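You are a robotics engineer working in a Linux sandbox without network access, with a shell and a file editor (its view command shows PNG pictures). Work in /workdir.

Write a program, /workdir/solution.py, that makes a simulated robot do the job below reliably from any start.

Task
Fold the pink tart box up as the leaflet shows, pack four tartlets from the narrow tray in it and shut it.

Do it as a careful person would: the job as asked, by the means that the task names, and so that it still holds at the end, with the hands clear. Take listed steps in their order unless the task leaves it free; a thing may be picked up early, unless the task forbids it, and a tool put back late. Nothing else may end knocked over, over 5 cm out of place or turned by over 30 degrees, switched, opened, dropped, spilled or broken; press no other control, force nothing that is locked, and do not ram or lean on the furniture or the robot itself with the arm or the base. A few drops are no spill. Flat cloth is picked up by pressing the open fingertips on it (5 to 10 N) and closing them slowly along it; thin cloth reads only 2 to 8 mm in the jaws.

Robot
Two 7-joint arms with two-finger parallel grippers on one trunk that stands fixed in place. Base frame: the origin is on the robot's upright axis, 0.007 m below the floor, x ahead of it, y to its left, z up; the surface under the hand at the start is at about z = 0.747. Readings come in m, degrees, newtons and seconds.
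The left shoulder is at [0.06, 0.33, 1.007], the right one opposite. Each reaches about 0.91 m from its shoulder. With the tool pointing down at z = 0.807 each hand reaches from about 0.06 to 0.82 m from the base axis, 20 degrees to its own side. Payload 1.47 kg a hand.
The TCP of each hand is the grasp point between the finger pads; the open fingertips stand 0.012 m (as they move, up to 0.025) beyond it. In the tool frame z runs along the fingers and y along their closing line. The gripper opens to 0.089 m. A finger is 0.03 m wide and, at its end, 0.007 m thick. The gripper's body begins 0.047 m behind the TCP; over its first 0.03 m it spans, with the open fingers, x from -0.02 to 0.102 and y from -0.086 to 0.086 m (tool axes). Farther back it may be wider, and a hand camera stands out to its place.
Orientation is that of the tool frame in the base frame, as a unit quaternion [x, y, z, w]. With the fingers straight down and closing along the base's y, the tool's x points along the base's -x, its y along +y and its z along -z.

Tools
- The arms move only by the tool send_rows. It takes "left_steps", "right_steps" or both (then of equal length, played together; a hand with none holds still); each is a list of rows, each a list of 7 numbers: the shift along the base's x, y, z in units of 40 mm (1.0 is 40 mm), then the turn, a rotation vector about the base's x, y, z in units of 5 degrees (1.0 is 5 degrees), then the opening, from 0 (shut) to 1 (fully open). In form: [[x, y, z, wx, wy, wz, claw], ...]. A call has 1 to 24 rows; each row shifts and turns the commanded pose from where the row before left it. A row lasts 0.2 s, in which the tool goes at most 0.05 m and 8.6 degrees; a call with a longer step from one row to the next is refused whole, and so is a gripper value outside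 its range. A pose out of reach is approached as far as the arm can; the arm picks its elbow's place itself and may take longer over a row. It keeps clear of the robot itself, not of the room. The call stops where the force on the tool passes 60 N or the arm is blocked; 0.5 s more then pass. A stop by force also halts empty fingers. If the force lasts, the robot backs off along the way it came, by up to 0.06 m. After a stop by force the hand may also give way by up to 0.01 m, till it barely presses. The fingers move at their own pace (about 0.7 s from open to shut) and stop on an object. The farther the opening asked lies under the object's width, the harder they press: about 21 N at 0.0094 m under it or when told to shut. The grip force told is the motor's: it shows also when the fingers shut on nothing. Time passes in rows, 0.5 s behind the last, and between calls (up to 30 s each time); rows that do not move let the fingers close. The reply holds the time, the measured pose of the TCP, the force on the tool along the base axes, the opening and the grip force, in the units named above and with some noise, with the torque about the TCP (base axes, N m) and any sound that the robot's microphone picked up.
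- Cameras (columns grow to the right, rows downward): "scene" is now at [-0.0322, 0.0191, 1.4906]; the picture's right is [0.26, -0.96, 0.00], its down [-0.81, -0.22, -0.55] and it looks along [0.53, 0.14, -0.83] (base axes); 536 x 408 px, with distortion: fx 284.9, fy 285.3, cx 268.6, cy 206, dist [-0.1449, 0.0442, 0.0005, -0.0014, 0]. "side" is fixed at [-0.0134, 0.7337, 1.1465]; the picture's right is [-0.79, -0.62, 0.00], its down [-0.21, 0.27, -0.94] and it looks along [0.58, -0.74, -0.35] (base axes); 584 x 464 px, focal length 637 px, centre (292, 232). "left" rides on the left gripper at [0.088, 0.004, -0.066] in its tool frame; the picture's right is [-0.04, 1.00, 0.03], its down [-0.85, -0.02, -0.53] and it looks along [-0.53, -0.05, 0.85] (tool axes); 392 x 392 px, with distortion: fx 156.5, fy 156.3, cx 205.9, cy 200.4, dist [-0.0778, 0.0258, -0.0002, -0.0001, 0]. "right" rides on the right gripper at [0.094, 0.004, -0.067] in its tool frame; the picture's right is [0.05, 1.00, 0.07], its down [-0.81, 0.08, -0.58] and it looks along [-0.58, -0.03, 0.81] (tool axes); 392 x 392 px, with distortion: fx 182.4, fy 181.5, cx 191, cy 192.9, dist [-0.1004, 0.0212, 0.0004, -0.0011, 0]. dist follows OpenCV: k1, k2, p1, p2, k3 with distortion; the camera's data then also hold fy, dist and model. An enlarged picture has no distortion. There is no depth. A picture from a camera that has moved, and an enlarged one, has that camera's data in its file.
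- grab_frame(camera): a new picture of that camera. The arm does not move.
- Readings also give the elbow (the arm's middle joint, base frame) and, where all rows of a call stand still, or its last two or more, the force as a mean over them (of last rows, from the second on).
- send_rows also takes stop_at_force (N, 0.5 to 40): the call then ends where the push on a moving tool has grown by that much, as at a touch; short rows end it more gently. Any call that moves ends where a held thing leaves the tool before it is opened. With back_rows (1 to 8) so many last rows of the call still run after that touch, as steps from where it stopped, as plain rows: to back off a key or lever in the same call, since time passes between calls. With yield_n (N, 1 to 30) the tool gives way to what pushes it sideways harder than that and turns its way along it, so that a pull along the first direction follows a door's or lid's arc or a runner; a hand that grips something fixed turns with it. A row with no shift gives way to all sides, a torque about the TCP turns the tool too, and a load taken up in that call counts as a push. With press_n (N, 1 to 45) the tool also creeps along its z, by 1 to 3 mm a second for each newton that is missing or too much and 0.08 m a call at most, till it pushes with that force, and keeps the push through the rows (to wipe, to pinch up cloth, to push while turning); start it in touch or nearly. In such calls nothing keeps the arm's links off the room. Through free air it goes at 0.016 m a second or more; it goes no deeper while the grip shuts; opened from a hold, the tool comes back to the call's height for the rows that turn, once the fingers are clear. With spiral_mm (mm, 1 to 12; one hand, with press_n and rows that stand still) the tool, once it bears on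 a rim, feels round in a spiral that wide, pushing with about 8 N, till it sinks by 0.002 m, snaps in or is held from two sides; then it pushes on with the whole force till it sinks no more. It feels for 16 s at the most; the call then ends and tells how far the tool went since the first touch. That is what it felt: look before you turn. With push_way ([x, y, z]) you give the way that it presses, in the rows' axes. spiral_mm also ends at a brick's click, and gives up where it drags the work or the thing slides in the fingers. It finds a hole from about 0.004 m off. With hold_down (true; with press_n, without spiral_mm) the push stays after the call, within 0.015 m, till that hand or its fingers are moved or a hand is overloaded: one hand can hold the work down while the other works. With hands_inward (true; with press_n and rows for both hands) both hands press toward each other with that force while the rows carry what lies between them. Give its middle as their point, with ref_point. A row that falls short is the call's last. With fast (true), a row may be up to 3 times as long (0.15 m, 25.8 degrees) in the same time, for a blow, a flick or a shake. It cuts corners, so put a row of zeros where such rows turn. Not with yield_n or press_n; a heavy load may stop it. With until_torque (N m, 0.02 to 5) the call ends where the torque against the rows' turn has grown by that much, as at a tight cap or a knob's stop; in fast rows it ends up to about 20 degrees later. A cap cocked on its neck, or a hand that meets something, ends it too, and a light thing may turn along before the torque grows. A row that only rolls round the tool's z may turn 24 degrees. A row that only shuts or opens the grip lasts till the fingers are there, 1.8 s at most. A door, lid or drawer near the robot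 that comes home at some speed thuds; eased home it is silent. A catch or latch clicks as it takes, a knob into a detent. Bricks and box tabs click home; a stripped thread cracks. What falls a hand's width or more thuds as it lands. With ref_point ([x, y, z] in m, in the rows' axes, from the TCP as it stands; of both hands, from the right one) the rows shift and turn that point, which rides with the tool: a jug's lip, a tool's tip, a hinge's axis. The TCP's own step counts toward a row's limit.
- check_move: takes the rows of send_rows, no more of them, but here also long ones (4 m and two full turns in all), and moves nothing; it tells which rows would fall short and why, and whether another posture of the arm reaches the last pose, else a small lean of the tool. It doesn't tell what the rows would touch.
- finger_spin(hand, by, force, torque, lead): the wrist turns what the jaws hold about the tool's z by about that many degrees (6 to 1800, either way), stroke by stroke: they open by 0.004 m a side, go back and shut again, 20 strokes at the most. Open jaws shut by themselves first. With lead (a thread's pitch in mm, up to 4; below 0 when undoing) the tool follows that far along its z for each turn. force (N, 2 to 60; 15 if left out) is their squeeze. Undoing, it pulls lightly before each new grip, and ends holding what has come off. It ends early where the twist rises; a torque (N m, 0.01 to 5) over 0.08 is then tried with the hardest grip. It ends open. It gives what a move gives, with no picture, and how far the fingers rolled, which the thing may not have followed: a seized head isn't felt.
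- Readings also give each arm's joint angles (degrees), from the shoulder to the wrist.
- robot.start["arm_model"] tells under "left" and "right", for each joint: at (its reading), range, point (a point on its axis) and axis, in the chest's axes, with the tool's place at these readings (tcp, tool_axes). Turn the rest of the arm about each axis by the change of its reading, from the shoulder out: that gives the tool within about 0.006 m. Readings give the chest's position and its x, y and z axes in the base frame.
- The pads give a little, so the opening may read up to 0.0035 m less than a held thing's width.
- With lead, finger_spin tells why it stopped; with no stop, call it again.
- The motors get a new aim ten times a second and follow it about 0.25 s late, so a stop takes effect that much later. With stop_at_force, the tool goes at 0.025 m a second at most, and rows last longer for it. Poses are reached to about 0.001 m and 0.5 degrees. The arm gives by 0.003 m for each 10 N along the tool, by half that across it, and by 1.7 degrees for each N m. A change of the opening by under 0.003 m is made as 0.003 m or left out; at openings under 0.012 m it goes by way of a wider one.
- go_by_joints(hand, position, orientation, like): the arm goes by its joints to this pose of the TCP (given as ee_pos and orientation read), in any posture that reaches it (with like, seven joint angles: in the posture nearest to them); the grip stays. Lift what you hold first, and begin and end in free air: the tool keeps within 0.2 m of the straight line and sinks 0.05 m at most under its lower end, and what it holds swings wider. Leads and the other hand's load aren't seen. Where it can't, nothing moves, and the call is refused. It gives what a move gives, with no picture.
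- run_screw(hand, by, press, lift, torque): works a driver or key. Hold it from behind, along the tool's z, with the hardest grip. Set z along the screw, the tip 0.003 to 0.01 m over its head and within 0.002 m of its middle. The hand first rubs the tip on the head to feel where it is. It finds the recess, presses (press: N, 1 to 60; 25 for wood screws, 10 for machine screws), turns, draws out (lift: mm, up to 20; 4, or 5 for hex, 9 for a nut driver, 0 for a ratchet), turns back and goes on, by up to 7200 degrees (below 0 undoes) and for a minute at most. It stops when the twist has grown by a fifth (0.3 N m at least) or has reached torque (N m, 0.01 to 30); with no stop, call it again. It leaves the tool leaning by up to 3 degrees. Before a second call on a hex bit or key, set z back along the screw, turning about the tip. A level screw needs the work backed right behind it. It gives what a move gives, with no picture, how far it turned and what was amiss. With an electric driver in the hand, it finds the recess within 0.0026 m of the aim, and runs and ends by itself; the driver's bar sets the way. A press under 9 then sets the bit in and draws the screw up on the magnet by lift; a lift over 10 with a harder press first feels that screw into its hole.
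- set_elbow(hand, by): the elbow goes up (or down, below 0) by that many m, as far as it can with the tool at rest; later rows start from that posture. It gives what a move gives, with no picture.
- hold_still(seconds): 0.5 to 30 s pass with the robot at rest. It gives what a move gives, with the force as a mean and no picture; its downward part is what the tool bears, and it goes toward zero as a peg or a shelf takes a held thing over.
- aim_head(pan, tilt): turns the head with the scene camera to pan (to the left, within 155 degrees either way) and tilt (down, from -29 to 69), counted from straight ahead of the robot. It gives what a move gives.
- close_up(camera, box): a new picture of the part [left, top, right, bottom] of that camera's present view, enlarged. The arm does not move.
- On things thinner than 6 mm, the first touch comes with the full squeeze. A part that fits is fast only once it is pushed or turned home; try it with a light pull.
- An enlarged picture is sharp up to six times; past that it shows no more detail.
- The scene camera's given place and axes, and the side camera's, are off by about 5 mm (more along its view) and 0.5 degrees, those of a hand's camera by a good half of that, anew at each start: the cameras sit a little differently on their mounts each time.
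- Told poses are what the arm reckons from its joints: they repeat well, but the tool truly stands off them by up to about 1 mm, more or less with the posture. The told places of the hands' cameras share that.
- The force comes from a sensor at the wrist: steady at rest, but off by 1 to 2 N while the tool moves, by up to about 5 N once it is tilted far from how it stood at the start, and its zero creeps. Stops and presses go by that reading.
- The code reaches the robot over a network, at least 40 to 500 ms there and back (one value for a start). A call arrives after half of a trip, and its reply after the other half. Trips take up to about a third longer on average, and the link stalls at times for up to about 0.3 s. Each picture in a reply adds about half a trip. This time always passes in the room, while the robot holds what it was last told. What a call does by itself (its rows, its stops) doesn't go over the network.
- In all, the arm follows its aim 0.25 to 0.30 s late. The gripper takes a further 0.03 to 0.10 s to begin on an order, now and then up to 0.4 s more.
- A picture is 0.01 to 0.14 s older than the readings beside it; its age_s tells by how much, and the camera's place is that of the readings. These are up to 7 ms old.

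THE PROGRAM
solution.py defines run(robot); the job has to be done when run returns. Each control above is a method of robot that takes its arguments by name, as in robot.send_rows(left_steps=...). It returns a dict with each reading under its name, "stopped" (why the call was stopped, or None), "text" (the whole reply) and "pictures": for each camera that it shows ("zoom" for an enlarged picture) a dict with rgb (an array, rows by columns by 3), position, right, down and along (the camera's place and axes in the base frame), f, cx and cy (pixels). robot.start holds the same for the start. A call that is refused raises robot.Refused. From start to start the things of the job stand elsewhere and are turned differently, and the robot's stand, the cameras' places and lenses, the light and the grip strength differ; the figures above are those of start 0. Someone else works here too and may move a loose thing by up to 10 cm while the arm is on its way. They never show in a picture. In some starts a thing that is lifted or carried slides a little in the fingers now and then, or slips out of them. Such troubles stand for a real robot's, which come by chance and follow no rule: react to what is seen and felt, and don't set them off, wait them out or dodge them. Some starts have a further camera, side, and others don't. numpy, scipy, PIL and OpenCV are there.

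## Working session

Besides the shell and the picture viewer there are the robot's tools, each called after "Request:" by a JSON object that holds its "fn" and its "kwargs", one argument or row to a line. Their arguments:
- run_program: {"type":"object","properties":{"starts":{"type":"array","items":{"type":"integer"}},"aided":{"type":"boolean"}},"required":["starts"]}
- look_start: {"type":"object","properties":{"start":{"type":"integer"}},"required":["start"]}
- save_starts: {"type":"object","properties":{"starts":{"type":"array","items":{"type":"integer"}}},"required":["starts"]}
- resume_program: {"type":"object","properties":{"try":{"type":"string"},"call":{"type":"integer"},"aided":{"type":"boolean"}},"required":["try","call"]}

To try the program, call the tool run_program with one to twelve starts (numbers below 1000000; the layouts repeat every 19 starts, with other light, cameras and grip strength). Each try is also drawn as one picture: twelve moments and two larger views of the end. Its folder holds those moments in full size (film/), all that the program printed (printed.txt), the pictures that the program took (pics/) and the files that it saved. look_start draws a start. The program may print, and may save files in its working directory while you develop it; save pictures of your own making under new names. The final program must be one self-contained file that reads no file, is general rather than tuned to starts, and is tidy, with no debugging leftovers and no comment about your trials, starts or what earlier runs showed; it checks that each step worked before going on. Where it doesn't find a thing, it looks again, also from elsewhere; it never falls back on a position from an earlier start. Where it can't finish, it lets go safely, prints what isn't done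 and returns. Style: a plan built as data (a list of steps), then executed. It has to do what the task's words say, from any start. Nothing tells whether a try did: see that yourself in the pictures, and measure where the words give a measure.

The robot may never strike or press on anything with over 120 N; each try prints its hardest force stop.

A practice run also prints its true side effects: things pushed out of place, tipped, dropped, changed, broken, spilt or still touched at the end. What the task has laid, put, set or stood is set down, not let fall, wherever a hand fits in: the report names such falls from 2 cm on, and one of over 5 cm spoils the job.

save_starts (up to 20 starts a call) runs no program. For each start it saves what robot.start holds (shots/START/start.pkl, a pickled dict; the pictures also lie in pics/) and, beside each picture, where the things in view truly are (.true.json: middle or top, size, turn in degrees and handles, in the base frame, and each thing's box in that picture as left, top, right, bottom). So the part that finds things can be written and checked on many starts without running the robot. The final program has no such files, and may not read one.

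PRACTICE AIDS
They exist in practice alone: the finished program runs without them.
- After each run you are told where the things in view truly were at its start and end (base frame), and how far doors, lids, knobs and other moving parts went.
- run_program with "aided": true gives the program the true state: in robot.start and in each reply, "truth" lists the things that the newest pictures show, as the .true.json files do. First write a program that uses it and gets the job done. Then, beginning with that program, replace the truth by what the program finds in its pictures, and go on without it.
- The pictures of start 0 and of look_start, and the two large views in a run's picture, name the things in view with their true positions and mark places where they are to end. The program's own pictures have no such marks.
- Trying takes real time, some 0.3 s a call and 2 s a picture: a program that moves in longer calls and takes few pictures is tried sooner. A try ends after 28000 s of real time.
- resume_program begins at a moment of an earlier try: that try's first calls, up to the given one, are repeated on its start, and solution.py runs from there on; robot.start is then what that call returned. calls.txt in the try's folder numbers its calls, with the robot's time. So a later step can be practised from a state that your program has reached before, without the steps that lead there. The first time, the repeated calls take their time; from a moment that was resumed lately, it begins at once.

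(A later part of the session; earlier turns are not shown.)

```bash
cd /workdir && ls && wc -l src/* dev/* && cat src/a_head.py src/b_box.py
```

```text
build.py
cl.sh
dev
ed.py
last.sh
mont.py
pics
runs
shots
solution.py
src
start0
tr.py
v
     69 src/a_head.py
     88 src/b_box.py
    113 src/c_arm.py
    235 src/d_motion.py
    174 src/f_strokes.py
    115 src/g_job.py
     16 src/h_plan.py
     30 dev/e1.py
     42 dev/e2.py
     22 dev/e3.py
     23 dev/e4.py
    100 dev/glue.py
     33 dev/k1.py
     77 dev/lib0.py
     23 dev/off.py
      3 dev/ortho.npy
     18 dev/truth_eyes.py
     17 dev/x.py
   1198 total
"""Fold the pink tart box, pack four tartlets in it and shut it.

Lengths are in mm, angles in degrees, forces in N; poses are 4 x 4 matrices.
"""
import re
from collections import namedtuple
from itertools import product

import cv2
import numpy as np
from scipy.spatial.transform import Rotation


class Trouble(Exception):
    """A step did not go as it should."""


class Slipped(Trouble):
    """What the jaws held has left them."""


# ---------------------------------------------------------------- geometry

def vec(*values):
    return np.array(values, float)


def unit(v):
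    return np.asarray(v, float) / np.linalg.norm(v, axis=-1, keepdims=True)


def shift(x=0.0, y=0.0, z=0.0):
    pose = np.eye(4)
    pose[:3, 3] = x, y, z
    return pose


def turn(x=0.0, y=0.0, z=0.0):
    """The pose that turns by this rotation vector."""
    pose = np.eye(4)
    pose[:3, :3] = Rotation.from_rotvec([x, y, z], degrees=True).as_matrix()
    return pose


def place(pose, points):
    return np.asarray(points, float) @ pose[:3, :3].T + pose[:3, 3]


def between(a, b):
    """The shift and the rotation vector that lead from pose a to pose b."""
    turned = Rotation.from_matrix(b[..., :3, :3] @ np.swapaxes(a[..., :3, :3], -1, -2))
    return b[..., :3, 3] - a[..., :3, 3], turned.as_rotvec(degrees=True)


def sin(angle):
    return np.sin(np.radians(angle))


def cos(angle):
    return np.cos(np.radians(angle))


def heading(v):
    return np.degrees(np.arctan2(v[1], v[0]))


UP = vec(0, 0, 1)


# ---------------------------------------------------------------- the box

CARD = 1.6
HALF_X, HALF_Y, WALL, LID = 86.0, 89.5, 54.8, 171.2

# A panel's frame lies on its crease: x runs outward over the panel, y along the crease,
# z out of its inner face. The base has x toward the robot and y toward the lid.
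Panel = namedtuple("Panel", "parent crease outline")


def _panel(parent, x, y, facing, outline, mirror=1):
    return Panel(parent, shift(x, y) @ turn(z=facing),
                 np.array([(u, mirror * v, 0.0) for u, v in outline[::mirror]]))


def _taper(length, root, end=None):
    end = end or root
    return [(0, -root), (length, -end), (length, end), (0, root)]


_EAR = [(0, 2.3), (59.3, 2.3), (59.3, 42.5), (39.3, 52.8), (0, 52.8)]
_WING = [(0, 4.7), (9.5, 6.7), (19.5, 12.7), (29, 23.2), (38.5, 38.2), (47.5, 56.7),
         (47.5, 149.7), (0, 167.7)]
PANELS = {
    "base": _panel(None, 0, 0, 0, [(-HALF_X, -HALF_Y), (HALF_X, -HALF_Y),
                                   (HALF_X, HALF_Y), (-HALF_X, HALF_Y)]),
    "near side": _panel("base", HALF_X, 0, 0, _taper(54, 87.7)),
    "far side": _panel("base", -HALF_X, 0, 180, _taper(54, 87.7)),
    "near front ear": _panel("near side", 0, -87.7, -90, _EAR),
    "near back ear": _panel("near side", 0, 87.7, 90, _EAR, -1),
    "far front ear": _panel("far side", 0, 87.7, 90, _EAR, -1),
    "far back ear": _panel("far side", 0, -87.7, -90, _EAR),
    "front wall": _panel("base", 0, -HALF_Y, -90, _taper(WALL, 87)),
    "wall top": _panel("front wall", WALL, 0, 0, _taper(4.5, 84)),
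    "inner wall": _panel("wall top", 4.5, 0, 0, _taper(52, 84, 81)),
    "back wall": _panel("base", 0, HALF_Y, 90, _taper(WALL, 86)),
    "lid": _panel("back wall", WALL, 0, 0, _taper(LID, 82.5)),
    "near wing": _panel("lid", 0, -82.5, -90, _WING),
    "far wing": _panel("lid", 0, 82.5, 90, _WING, -1),
    "flap": _panel("lid", LID, 0, 0, _taper(48, 78.5, 66.7)),
}


def length(panel):
    return PANELS[panel].outline[:, 0].max()


class Box:
    """Where the box lies (the middle of the base's card) and how far each crease is folded."""

    def __init__(self, middle, yaw):
        self.middle, self.yaw = np.array(middle, float), yaw
        self.angle = dict.fromkeys(PANELS, 0.0)

    def crease(self, panel):
        """The frame that the panel would have if it were not folded."""
        parent, crease, _ = PANELS[panel]
        if parent is None:
            return shift(*self.middle) @ turn(z=self.yaw)
        return self.frame(parent) @ crease

    def frame(self, panel="base"):
        return self.crease(panel) @ turn(y=-self.angle[panel])

    def outline(self, panel):
        return place(self.frame(panel), PANELS[panel].outline)

    def folded(self, angles):
        """The same box with some creases at other angles."""
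        box = Box(self.middle, self.yaw)
        box.angle = {**self.angle, **angles}
        return box

    def laid_open(self):
        return self.folded({"back wall": 0.0, "lid": 0.0})

    def raised_points(self):
        """Points all over the card that stands up from the table."""
        points = []
        for panel in PANELS:
            corners = self.outline(panel)
            for a, b in zip(corners, np.roll(corners, 1, axis=0)):
                points.extend(np.linspace(a, b, int(np.linalg.norm(a - b) / 25) + 1, endpoint=False))
        points.extend(place(self.frame("lid"), list(product((30, 70, 110, 145), (-45, 0, 45), [0]))))
        points = np.array(points)
        return points[points[:, 2] > self.middle[2] + 8]
```

```bash
cd /workdir && cat src/c_arm.py src/d_motion.py
```

```text
# ---------------------------------------------------------------- the arms

OPEN = 88.7
PAD = 15.0      # half the width of a finger
THICK = 6.0     # a finger's thickness at its end

FAST, SLOW, CREEP = 45.0, 15.0, 5.0     # mm per row

# A waypoint: the tool's pose, the opening of the jaws and the pace that leads there.
# Once there, the hand may feel for a Push, and may wait.
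Way = namedtuple("Way", "pose width pace push wait", defaults=(FAST, None, 0.0))

# The force to push with, how far it may be off, how far short of the waypoint the feeling
# begins, and whether the hand also gives way sideways.
Push = namedtuple("Push", "force slack short ease", defaults=(0.0, False))

# Fingers down, closing along x.
DOWN = np.array([[0, 1, 0, 0], [1, 0, 0, 0], [0, 0, -1, 0], [0, 0, 0, 1]], float)


def tip(width):
    """How far the fingertips stand beyond the TCP."""
    return np.interp(width, [0, 20, 49, 70, OPEN], [24.8, 25.2, 23.2, 19.0, 12.0])


def moved(way, by):
    return way._replace(pose=shift(*by) @ way.pose)


def flipped(ways):
    """The same waypoints with the hand's camera on the other side."""
    return [way._replace(pose=way.pose @ turn(z=180)) for way in ways]


def hand_balls(width):
    """Balls (x, y, z, radius) that cover the hand; the last four cover the fingers."""
    knuckle, end = np.interp(width, [0, 45, OPEN], [34, 57, 68]), tip(width)
    balls = [(0, 0, z, 47) for z in (-262, -225, -185, -148)]
    balls += [(89, 0, -80, 27), (55, 0, -100, 20), (-38, 0, -99, 26), (0, 0, -68, 24)]
    for y, z, radius in ((20, -105, 37), (30, -68, 24), (knuckle, end - 60 - width / 11, 19),
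                         (width / 2 + 10, end - 42, 16), (width / 2 + 4, end - 14, 14)):
        balls += [(0, y, z, radius), (0, -y, z, radius)]
    return np.array(balls, float)


def gap(balls, others):
    """The least distance between two sets of balls."""
    a, b = balls[..., :3], others[..., :3]
    square = ((a * a).sum(-1)[..., :, None] + (b * b).sum(-1)[..., None, :]
              - 2 * a @ np.swapaxes(b, -1, -2))
    apart = np.sqrt(np.maximum(square, 0)) - balls[..., :, None, 3] - others[..., None, :, 3]
    return apart.min(axis=(-1, -2), initial=1e3)


class Arm:
    """Kinematics of one arm, for many postures at once."""

    def __init__(self, model, chest):
        self.zero = np.array(model["at"], float)
        self.points = 1000 * (np.array(model["point"]) + chest)
        self.axes = unit(model["axis"])
        self.cross = np.cross(np.eye(3), self.axes[:, None, :])
        self.tool = shift(*1000 * (np.array(model["tcp"]) + chest))
        self.tool[:3, :3] = Rotation.from_matrix(np.array(model["tool_axes"]).T).as_matrix()
        # Elbow and wrist stay short of folding onto the arm itself.
        self.low, self.high = np.array(model["range"], float).T
        self.low[[3, 5]] = 18, -70
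        self.high[[3, 5]] = 168, 150

    def forward(self, joints):
        """The tool's pose, and a point on each joint's axis and its direction."""
        link = np.tile(np.eye(4), (len(joints), 1, 1))
        points, axes = [], []
        for point, axis, cross, by in zip(self.points, self.axes, self.cross, (joints - self.zero).T):
            points.append(link[:, :3, :3] @ point + link[:, :3, 3])
            axes.append(link[:, :3, :3] @ axis)
            step = np.tile(np.eye(4), (len(joints), 1, 1))
            step[:, :3, :3] += sin(by)[:, None, None] * cross + (1 - cos(by))[:, None, None] * (cross @ cross)
            step[:, :3, 3] = point - step[:, :3, :3] @ point
            link = link @ step
        return link @ self.tool, np.stack(points, 1), np.stack(axes, 1)

    def solve(self, joints, goal, rounds):
        """Reach the goal with the least joint motion; gives the joints and how far they miss."""
        for left in range(rounds, -1, -1):
            tool, points, axes = self.forward(joints)
            by, about = between(tool, goal)
            miss = np.hstack([by / 200, np.radians(about)])
            size = np.linalg.norm(miss, axis=1, keepdims=True)
            if not left or size.max() < 1e-3:
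                return joints, 200 * size[:, 0]
            rates = np.concatenate([np.cross(axes, tool[:, None, :3, 3] - points) / 200, axes], 2)
            pull = np.linalg.solve(np.swapaxes(rates, 1, 2) @ rates + 1e-3 * np.eye(6),
                                   (miss / np.maximum(1, size / 0.25))[..., None])
            joints = joints + np.degrees(rates @ pull)[..., 0]

    def slack(self, joints):
        return np.minimum(joints - self.low, self.high - joints).min(axis=-1)

    def balls(self, joints, width):
        """Balls that cover the arm and its hand."""
        tool, points, axes = self.forward(joints)
        shoulder, upper, elbow, wrist = (points[:, i] for i in (1, 2, 3, 5))
        parts = [(shoulder - 160 * UP, 75), (shoulder, 90), ((shoulder + upper) / 2, 70),
                 (upper, 70), (elbow, 90), (wrist, 62)]
        forearm = axes[:, 4] * np.sign((self.points[3] - self.points[5]) @ self.axes[4])
        parts += [(wrist + back * forearm, 68) for back in (60, 130, 200, 265)]
        arm = np.stack([np.column_stack([at, np.full(len(at), radius)]) for at, radius in parts], 1)
        hand = np.tile(hand_balls(width), (len(joints), 1, 1))
        hand[..., :3] = hand[..., :3] @ np.swapaxes(tool[:, :3, :3], 1, 2) + tool[:, None, :3, 3]
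        return np.concatenate([arm, hand], 1)


class Hand:
    """Moves one hand along waypoints."""

    def __init__(self, rig, name):
        self.rig, self.name = rig, name
        self.side = 1 if name == "left" else -1
        self.arm = Arm(rig.reply["arm_model"][name], np.round(rig.reply["chest position"], 3))
        self.way = Way(self.pose, self.width)
        self.tare = self.force
        self.laden = False

    def reading(self, name):
        return np.array(self.rig.reply[f"{self.name}_{name}"], float)

    @property
    def pose(self):
        pose = shift(*1000 * self.reading("ee_pos"))
        pose[:3, :3] = Rotation.from_quat(self.reading("orientation")).as_matrix()
        return pose

    @property
    def width(self):
        return float(1000 * self.reading("gripper_width"))

    @property
    def joints(self):
        return self.reading("joint angles")

    @property
    def force(self):
        return self.reading("ft_force")

    @property
    def balls(self):
        return self.arm.balls(self.joints[None], self.width)[0]

    def command(self, control, **arguments):
        stopped = self.rig.call(control, **arguments)["stopped"]
        if stopped:
            self.way = Way(self.pose, self.way.width)
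            raise (Slipped if "left the tool" in stopped else Trouble)(f"the {self.name} hand {stopped}")

    def go(self, ways):
        """Pass through the waypoints in straight lines."""
        track = [self.way]
        for way in ways:
            last = track[-1]
            by, about = between(last.pose, way.pose)
            count = int(np.ceil(max(np.linalg.norm(by) / way.pace, np.linalg.norm(about) / 7.5,
                                    abs(way.width - last.width) / 2 / way.pace, 1)))
            for part in np.linspace(0, 1, count + 1)[1:]:
                pose = turn(*part * about) @ last.pose
                pose[:3, 3] = last.pose[:3, 3] + part * by
                track.append(Way(pose, last.width + part * (way.width - last.width)))
        track = track[1:]
        while track:
            chunk, track = track[:24], track[24:]
            rows = [[*(between(a.pose, b.pose) / vec([40], [5])).ravel(), np.clip(b.width / OPEN, 0, 1)]
                    for a, b in zip([self.way] + chunk, chunk)]
            self.way = chunk[-1]
            try:
                self.command("send_rows", **{f"{self.name}_steps": np.array(rows).tolist()})
            except Slipped as slip:
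                # Fingers that were only pressed apart read as a grip, and as a slip afterwards.
                if self.laden:
                    raise
                track = chunk[int(re.search(r"row (\d+)|$", str(slip)).group(1) or len(chunk)) - 1:] + track
                return self.go(track)

    def swing(self, pose, joints):
        """Go to a pose by the joints."""
        self.command("go_by_joints", hand=self.name, position=(pose[:3, 3] / 1000).tolist(),
                     orientation=Rotation.from_matrix(pose[:3, :3]).as_quat().tolist(),
                     like=joints.tolist())
        self.way = Way(pose, self.way.width)

    def feel(self, push):
        """Creep on, or back, until the fingers push as hard as asked."""
        along, begin = unit(push.force), self.pose[:3, 3]
        for _ in range(25):
            missing = push.force + self.force - self.tare
            if not push.ease:
                missing = along * (missing @ along)
            if np.linalg.norm(missing) < push.slack:
                return
            if (self.pose[:3, 3] - begin) @ along > 2 * push.short + 6:
                break
            step = missing * vec(0.75, 0.75, 0.5)
            self.go([moved(self.way, step / max(1, np.linalg.norm(step) / 3))])
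        raise Trouble(f"the {self.name} hand did not feel what it should touch")

    def perform(self, ways):
        """Do a stroke; what a push finds out about the place carries over to the rest of it."""
        self.tare = self.force
        found, batch = np.zeros(3), []
        for way in ways:
            way = moved(way, found)
            if way.push:
                self.go(batch + [moved(way, -way.push.short * unit(way.push.force))])
                self.feel(way.push)
                found, batch = found + (self.way.pose - way.pose)[:3, 3], []
            else:
                batch.append(way)
            if way.wait:
                self.go(batch)
                self.rig.call("hold_still", seconds=way.wait)
                batch = []
        self.go(batch)
        return found


# One way to do a stroke: its maker, which way round the hand is, and the arm along it.
Option = namedtuple("Option", "cost make flip ways joints balls")


def ways_of(make, flip):
    return flipped(make()) if flip else make()


def crowding(room):
    return np.where(room < 0, np.inf, np.maximum(0, 25 - room) / 5)


class Rig:
    """The robot, with what it needs to keep its arms clear of the room and of each other."""

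    def __init__(self, robot):
        self.robot, self.reply = robot, robot.start
        self.left, self.right = self.hands = Hand(self, "left"), Hand(self, "right")
        self.table = -np.inf
        self.wall = -560.0
        self.things = self.card = np.zeros((0, 4))

    def call(self, control, **arguments):
        self.reply = getattr(self.robot, control)(**arguments)
        return self.reply

    def other(self, hand):
        return self.right if hand is self.left else self.left

    def room(self, balls):
        """How far the balls keep from the table, the things on it, the wall and the mast."""
        x, y, z, radius = np.moveaxis(balls[..., 2:, :], -1, 0)
        planes = np.minimum(np.minimum(z - self.table, y - self.wall), np.hypot(x + 60, y) - 90) - radius
        return np.minimum(planes.min(axis=-1), gap(balls[..., 2:, :], self.things))

    def options(self, hand, makers):
        """The postures in which the hand can do one of these strokes, best first."""
        strokes = [(make, flip, ways_of(make, flip)) for make in makers for flip in (False, True)]
        seeds = [hand.joints] + [(j1, -10, j3, 120, j5, 70, 0) for j1, j3, j5
                                 in product((-20, 30, 80), (-50, 0, 50), (-70, 0, 70))]
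        index = np.repeat(np.arange(len(strokes)), len(seeds))
        poses = np.array([[way.pose for way in ways] for _, _, ways in strokes])
        joints, _ = hand.arm.solve(np.tile(seeds, (len(strokes), 1)), poses[index, 0], 60)
        joints = first = (joints + 180) % 360 - 180
        cost = (0.3 * (index // 2) + np.abs(joints - hand.joints).max(axis=1) / 150
                + (joints[:, 2] / 70) ** 2 + (joints[:, 4] / 140) ** 2)
        worst, balls = np.zeros(len(index)), []
        for step in range(poses.shape[1]):
            joints, miss = hand.arm.solve(joints, poses[index, step], 12)
            balls.append(hand.arm.balls(joints, strokes[0][2][step].width))
            strain = crowding(hand.arm.slack(joints) - 5) + crowding(self.room(balls[-1][:, :-4]))
            worst = np.maximum(worst, np.where(miss > 1, np.inf, strain))
        cost, balls = cost + worst, np.stack(balls, 1)
        options = []
        for i in np.argsort(cost)[:np.isfinite(cost).sum()]:
            if not any(o.ways is strokes[index[i]][2] and np.abs(o.joints - first[i]).max() < 25
                       for o in options):
                options.append(Option(cost[i], *strokes[index[i]], first[i], balls[i]))
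        return options

    def route(self, hand, option):
        """A free way to the start of a stroke: straight out, over by the joints, straight in."""
        others = self.other(hand).balls

        def room(joints):
            balls = hand.arm.balls(joints, OPEN)
            return np.minimum(self.room(balls), gap(balls, np.vstack([others, self.card])))

        def exits(joints, pose):
            found = []
            for back, out, up in ((0, 0, 0), (0, 0, 60), (0, 90, 40), (60, 90, 110),
                                  (0, 180, 110), (60, 180, 220), (80, 280, 160)):
                by, track = vec(-back, hand.side * out, up), [joints[None]]
                for part in np.linspace(0, 1, 7)[1:]:
                    reached, miss = hand.arm.solve(track[-1], shift(*part * by) @ pose, 6)
                    track.append(reached)
                rooms = room(np.vstack(track))
                if miss[0] < 1 and hand.arm.slack(reached)[0] > 3 and rooms.min() > min(10, rooms[0] - 3):
                    found.append((np.linalg.norm(by), shift(*by) @ pose, reached[0]))
            return found

        if gap(option.balls, others).min() < 0:
            return None
        pairs = product(exits(hand.joints, hand.way.pose), exits(option.joints, option.ways[0].pose))
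        for (_, out, before), (_, over, after) in sorted(pairs, key=lambda pair: pair[0][0] + pair[1][0]):
            track = np.linspace(before, after, int(np.abs(after - before).max() / 4) + 6)
            path = hand.arm.forward(track)[0][:, :3, 3]
            stray = np.linalg.norm(path - np.linspace(path[0], path[-1], len(path)), axis=1).max()
            if room(track).min() > 15 and stray < 150 and path[:, 2].min() > path[[0, -1], 2].min() - 35:
                return out, over, after
        return None

    def travel(self, hand, option):
        """Bring the hand to the start of a stroke, if there is a free way."""
        route = self.route(hand, option)
        if route is None:
            return False
        out, over, joints = route
        if not np.allclose(out, hand.way.pose):
            hand.go([Way(out, hand.way.width)])
        try:
            hand.swing(over, joints)
        except self.robot.Refused:
            return False
        first = option.ways[0]
        if not np.allclose(over, first.pose) or first.width != hand.way.width:
            hand.go([first])
        return True

    def reach(self, hand, options):
        """Bring the hand to the start of the best stroke that it can get to."""
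        for option in options[:8]:
            if self.travel(hand, option):
                return option
        raise Trouble(f"the {hand.name} hand finds no free way")

    def park(self, hand):
        """Lift the hand out of the way, to its own side."""
        spot = shift(330, 330 * hand.side, self.table + 270)
        if np.linalg.norm((hand.way.pose - spot)[:3, 3]) > 20:
            makers = [lambda yaw=yaw: [Way(spot @ turn(z=yaw) @ DOWN, hand.way.width)] for yaw in (0, 90)]
            self.reach(hand, self.options(hand, makers))
```

```bash
cd /workdir && cat src/f_strokes.py src/g_job.py src/h_plan.py
```

```text
# ---------------------------------------------------------------- strokes

ABOVE = 85.0    # fingertips at this height pass over the standing walls
SET = 4.0       # seconds that a crease needs to take a fold


def finger(frame, at, attitude, width, spot=(0, 0), **more):
    """The waypoint that puts a spot (tool x, y) of the fingers' end at a place in the frame."""
    return Way(frame @ shift(*at) @ attitude @ DOWN @ shift(-spot[0], -spot[1], -tip(width)), width, **more)


def arc(radius, angle, along=0.0):
    """A point on the outer face of a panel, in its crease's frame."""
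    return vec(radius * cos(angle) + CARD / 2 * sin(angle), along, radius * sin(angle) - CARD / 2 * cos(angle))


def pin(box, lean, x, y, width=OPEN, force=24.0, short=0.0):
    """Press a panel onto the table with spread fingers, leaning toward the lid's end or away."""
    frame, attitude, spot = box.frame(), turn(x=-lean), (PAD * np.sign(lean), 0)
    return [finger(frame, (x, y, ABOVE), attitude, width, spot),
            finger(frame, (x, y, 20), attitude, width, spot, pace=SLOW * 2),
            finger(frame, (x, y, CARD / 2 - 0.45 * force), attitude, width, spot, pace=CREEP * 2,
                   push=Push(-force * UP, force / 7, short, True))]


def let_go(way, width=40.0):
    """Open the jaws and draw the fingers back."""
    free = Way(way.pose, width)
    return [free, free, Way(way.pose @ shift(z=-65), width)]


def tow(box, panel, goal):
    """Pinch a standing side and slide the box by it to where the goal lies."""
    angle = box.angle[panel]

    def way(part, radius, width, lift=0.0, **more):
        there = Box(box.middle + part * (goal.middle - box.middle), box.yaw + part * (goal.yaw - box.yaw))
        return finger(there.crease(panel), (radius * cos(angle), 0, radius * sin(angle) + lift),
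                      turn(y=90 - angle), width, **more)

    ways = [way(0, ABOVE, 50), way(0, 30, 50), way(0, 30, 0, pace=CREEP)]
    ways += [way(part, 30, 0, 3, pace=SLOW) for part in np.linspace(0, 1, 9)]
    ways.append(way(1, 30, 0, wait=0.5))
    return ways + let_go(ways[-1])


def pad_corner(frame, at, toward, width, tilt=2.0, **more):
    """The waypoint that leads with one corner of the outer finger's pad."""
    attitude = turn(x=-13 * toward) @ turn(z=9 * toward) @ turn(y=tilt)
    return finger(frame, at, attitude, width, (PAD * toward, width / 2), **more)


def peel(frame, reach, along, toward, width=OPEN, force=5.5):
    """Break the crease of a flat panel: the corner of a pad catches its edge and leads it up."""
    def way(angle, out, up=0.0, **more):
        return pad_corner(frame, arc(reach + out, angle, along) + up * UP, toward, width, **more)

    bite = 0.65 * force
    ways = [way(0, 5, ABOVE), way(0, 5, 10), way(0, 5, -1.5, pace=CREEP, push=Push(-3.6 * UP, 1.0)),
            way(0, -bite, -1.5, pace=CREEP / 2, push=Push(-force * frame[:3, 0] - 1.3 * UP, 1.0, ease=True))]
    ways += [way(angle, -bite * np.interp(angle, (20, 45), (1, 0.7))) for angle in np.linspace(3, 45, 11)]
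    ways[-1] = ways[-1]._replace(wait=SET / 2)
    return ways + [way(45, 9)]


def scoop(frame, reach, along, toward, begin, until, width=OPEN):
    """Get a pad under the edge of a panel that stands a little off the table, and raise it."""
    def way(angle, out=0.0, up=0.0):
        at = arc(reach, angle, along) + vec(out, 0, up - np.interp(angle, (35, 75), (9, 17)))
        return pad_corner(frame, at, toward, width, tilt=5)

    return [way(begin, 8, 30), way(begin, 7)] + [way(angle) for angle in np.linspace(begin, until, 9)]


def fold_up(box, panel, peak, along, toward, width=OPEN):
    """Take a panel off the table and bend it past upright, so that it springs back to there."""
    frame, reach, now = box.crease(panel), length(panel), box.angle[panel]

    def way(at, **more):
        return pad_corner(frame, at, toward, width, **more)

    ways = scoop(frame, reach, along, toward, np.clip(now - 20, 14, 60), 85, width)
    ways = (peel(frame, reach, along, toward, width) if now < 18 else [moved(ways[0], 50 * UP)]) + ways
    ways += [way(arc(reach - 15, angle, along)) for angle in np.linspace(95, peak, 6)]
    ways[-1] = ways[-1]._replace(wait=SET)
    ways += [way(arc(reach - 13, angle, along)) for angle in np.linspace(peak, 80, 4)[1:]]
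    return ways + [way(vec(10, along, ABOVE))]


def swing_ear(box, panel, peak, yaw):
    """Sweep an ear round its crease with the shut fingers."""
    x, y = (1 if "near" in panel else -1), (1 if "back" in panel else -1)

    def way(angle, height=12, **more):
        at = x * (HALF_X - 45 * sin(angle)), y * (87.7 + 45 * cos(angle)), height
        return finger(box.frame(), at, turn(z=yaw), 0, **more)

    last = peak - 21
    ways = [way(-60, ABOVE)] + [way(angle) for angle in np.linspace(-60, last, 11)]
    ways[-1] = ways[-1]._replace(wait=SET)
    ways += [way(last - back) for back in (20, 40, 60)]
    return ways + [way(last - 60, ABOVE)]


def raise_wall(box, wall, span, reach, toward, course):
    """Stand up the panel at the wall's far end, pinch it, and lift the wall by it.

    The course lists the wall's angle, the slope of the pinched panel and how long to stay so.
    """
    frame = box.crease(wall)

    def way(angle, slope, width=0.0, **more):
        at = vec(span * cos(angle), 0, span * sin(angle)) + arc(reach - 22, slope)
        return finger(frame, at, turn(y=90 - slope), width, (0, width / 2 + CARD / 2), **more)

    ways = peel(frame @ shift(span), reach, PAD * toward, toward, 50)
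    ways += scoop(frame @ shift(span), reach, PAD * toward, toward, 14, 80, 50)
    ways += [way(0, 85, 50), way(0, 85, 20, pace=CREEP), way(0, 85, pace=CREEP / 2)]
    for before, (*after, wait) in zip([(0, 85)] + course, course):
        ways += [way(*state) for state in np.linspace(before[:2], after, 9)[1:]]
        ways[-1] = ways[-1]._replace(wait=wait)
    return ways + let_go(ways[-1])


def roll_over(box):
    """One fingertip holds the front wall upright, the other leads the inner wall over the ears."""
    frame = box.crease("front wall")

    def way(angle, slope, radius, pace=SLOW):
        outer = arc(radius, angle)
        inner = arc(WALL, angle) + arc(4, angle + 90) + arc(np.interp(slope, (146, 230), (33, 44)), slope)
        x, _, z = inner - outer
        width = np.hypot(x, z)
        return finger(frame, outer, turn(y=heading((-x, z))), width, (0, width / 2), pace=pace)

    first = way(70, 138, 45)
    ways = [moved(first, place(frame, (x, 0, z)) - frame[:3, 3]) for x, z in ((60, 40), (60, 0))]
    ways += [first, way(80, 142, 44), way(88, 146, 43)]
    ways += [way(88, slope, radius, CREEP) for slope, radius
             in ((163, 42), (180, 40), (195, 36), (210, 30), (225, 25), (238, 21))]
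    return ways + squeeze(box)


def squeeze(box):
    """Shut the jaws on the double wall; rolling them lifts the tabs over, pushing down seats them."""
    def way(lean, apart, x, z=17, width=0.0, **more):
        pose = finger(box.crease("front wall"), (x, 0, z), turn(y=lean), apart, (0, apart / 2)).pose
        return Way(pose, width, CREEP / 2, **more)

    ways = [way(-10, 30, 7.5, width=30), way(-10, 25, 7.5), way(-7, 20, 5.5), way(-4, 14, 3.5),
            way(-1, 9, 1.5), way(2, 7, 0.8), way(0, 6, 0.8), way(0, 6, 0.8, 4, wait=0.5),
            way(0, 6, 0.8, 5, 10), way(0, 6, 0.8, 10, 20)]
    return ways + let_go(ways[-1], 30)


def lift_lid(box):
    """Pinch the standing flap and carry the lid over until it leans above the box."""
    frame, now = box.crease("back wall"), box.angle["flap"]

    def way(wall, lid, flap, width=0.0, **more):
        at = arc(WALL, wall) + arc(LID, lid) + arc(24, flap)
        return finger(frame, at, turn(y=90 - flap), width, (0, CARD / 2), **more)

    ways = [way(0, 0, now, 50), way(0, 0, now, pace=CREEP)]
    ways += [way(angle, angle, np.interp(angle, (0, 85), (now, 165))) for angle in np.linspace(0, 85, 10)]
    return let_go(ways[0], 50)[-1:] + ways + [way(86, 100, 175), way(86, 115, 185)]


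def on_lid(box, wall, lid, lean, radius=150.0, off=0.0, **more):
    """The waypoint with the shut fingertips on the outer face of the lid."""
    at = arc(WALL, wall) + arc(radius, lid) + arc(off, lid - 90)
    return finger(box.crease("back wall"), at, turn(y=lean) @ turn(z=90), 0, (PAD, 0), **more)


# ---------------------------------------------------------------- the job

class Job:
    """Carries out the steps of the plan."""

    def __init__(self, robot):
        self.rig = Rig(robot)
        self.eyes = Eyes(self.rig)
        self.box = None
        self.around = np.zeros((0, 4))      # balls round the other things on the table
        self.held = None                    # the hand that pins the box down, where, and its way out

    def look(self):
        """Update the box from new pictures; tells how far off it was."""
        before = self.box.outline("base")
        self.eyes.follow(self.box)
        card = self.box.raised_points()
        self.rig.table = self.box.middle[2] - CARD / 2
        self.rig.things, self.rig.card = self.around, np.column_stack([card, np.zeros(len(card))])
        return np.linalg.norm(self.box.outline("base") - before, axis=1).max()

    def release(self):
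        if self.held:
            (hand, _, away), self.held = self.held, None
            hand.go([moved(hand.way, 14 * UP)._replace(pace=CREEP), away])

    def alone(self, hand, strokes):
        """Do one of the strokes with one hand."""
        self.release()
        self.rig.park(self.rig.other(hand))
        option = self.rig.reach(hand, self.rig.options(hand, strokes))
        self.look()
        return hand.perform(ways_of(option.make, option.flip))

    def arrange(self, ways):
        """Choose who does what, and bring both hands over their places."""
        rig, pairs = self.rig, []
        for hand, strokes, spot in ways:
            holder, options = rig.other(hand), rig.options(hand, strokes)[:24]
            if self.held and self.held[:2] == (holder, spot):
                costs = [o.cost + crowding(gap(o.balls, holder.balls).min()) for o in options]
                for i in np.argsort(costs)[:3]:
                    if np.isfinite(costs[i]) and rig.travel(hand, options[i]):
                        return hand, options[i]
            pins = [lambda lean=lean * hand.side, spot=spot: pin(self.box, lean, *spot)
                    for lean in (30, 20, 40, 12)]
            for p, o in product(rig.options(holder, pins)[:24], options):
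                apart = min(gap(o.balls, p.balls[-1]).min(), gap(o.balls[[0, -1], None], p.balls).min())
                pairs.append((p.cost + o.cost + crowding(apart), hand, o, p, spot))
        cost, *best = min(pairs, key=lambda pair: pair[0], default=(np.inf,))
        if not np.isfinite(cost):
            raise Trouble("the hands do not both fit at the box")
        hand, option, holding, spot = best
        holder = rig.other(hand)
        log("pairs", round(float(cost), 1), hand.name, holding.make.__defaults__, holding.joints.round(), option.joints.round(), "gap", gap(option.balls, holding.balls[-1]).min().round())  #DEV
        self.release()
        if not rig.travel(holder, holding):
            rig.park(hand)
            rig.reach(holder, [holding])
        rig.reach(hand, [option])
        self.look()
        ways = ways_of(holding.make, holding.flip)
        self.held = holder, spot, ways[0]
        holder.perform(ways)
        return hand, option

    def together(self, *ways):
        """One hand does a stroke while the other pins the box; a way is (hand, strokes, spot to pin)."""
        hand, option = self.arrange(ways)
        self.look()
        return hand.perform(ways_of(option.make, option.flip))

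    def survey(self):
        self.box, self.around = self.eyes.survey()
        self.look()

    def make_room(self):
        goal = self.eyes.free_place(self.box)
        self.alone(self.rig.right, [lambda: tow(self.box, "near side", goal)])
        self.look()

    def side(self, panel):
        out = 1 if "near" in panel else -1
        self.together(*[(hand, [lambda to=-out * hand.side: fold_up(self.box, panel, 157, 50 * to, to)],
                         (-14 * out, 60 * hand.side, 56)) for hand in self.rig.hands])

    def ear(self, panel):
        hand, y = (self.rig.right, -60) if "back" in panel else (self.rig.left, 35)
        self.together((hand, [lambda yaw=yaw: swing_ear(self.box, panel, 150, yaw) for yaw in (0, 90, 45, -45)],
                       (0, y)))

    def front_wall(self):
        course = [(88, 100, SET), (8, 118, SET), (42, 102, 0)]
        self.together((self.rig.left, [lambda to=to: raise_wall(self.box, "front wall", WALL, 56.5, to, course)
                                       for to in (1, -1)], (0, 35)))

    def inner_wall(self):
        self.together((self.rig.left, [lambda: roll_over(self.box)], (0, 35)))

    def back_wall(self):
        course = [(92, 100, 0.5), (0, 75, 0)]
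        self.together((self.rig.right, [lambda to=to: raise_wall(self.box, "back wall", WALL + LID, 48, to, course)
                                        for to in (-1, 1)], (0, -30)))

    def wing(self, panel):
        out = 1 if "near" in panel else -1
        self.together(
            (self.rig.right, [lambda: fold_up(self.box.laid_open(), panel, 165, 143 * out, out)], (-20 * out, 178, 75)),
            (self.rig.left, [lambda: fold_up(self.box.laid_open(), panel, 165, 64 * out, -out)], (-20 * out, 290, 75)))

    def flap(self):
        self.together((self.rig.right, [lambda to=to: fold_up(self.box.laid_open(), "flap", 168, PAD * to, to, 30)
                                        for to in (-1, 1)], (0, 178, 75)))


PLAN = [
    ("survey", Job.survey, ()),
    ("near side", Job.side, ("near side",)),
    ("room", Job.make_room, ()),
    ("far side", Job.side, ("far side",)),
    ("near back ear", Job.ear, ("near back ear",)),
    ("far back ear", Job.ear, ("far back ear",)),
    ("near front ear", Job.ear, ("near front ear",)),
    ("far front ear", Job.ear, ("far front ear",)),
    ("front wall", Job.front_wall, ()),
    ("inner wall", Job.inner_wall, ()),
    ("back wall", Job.back_wall, ()),
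    ("near wing", Job.wing, ("near wing",)),
    ("far wing", Job.wing, ("far wing",)),
    ("flap", Job.flap, ()),
]
```

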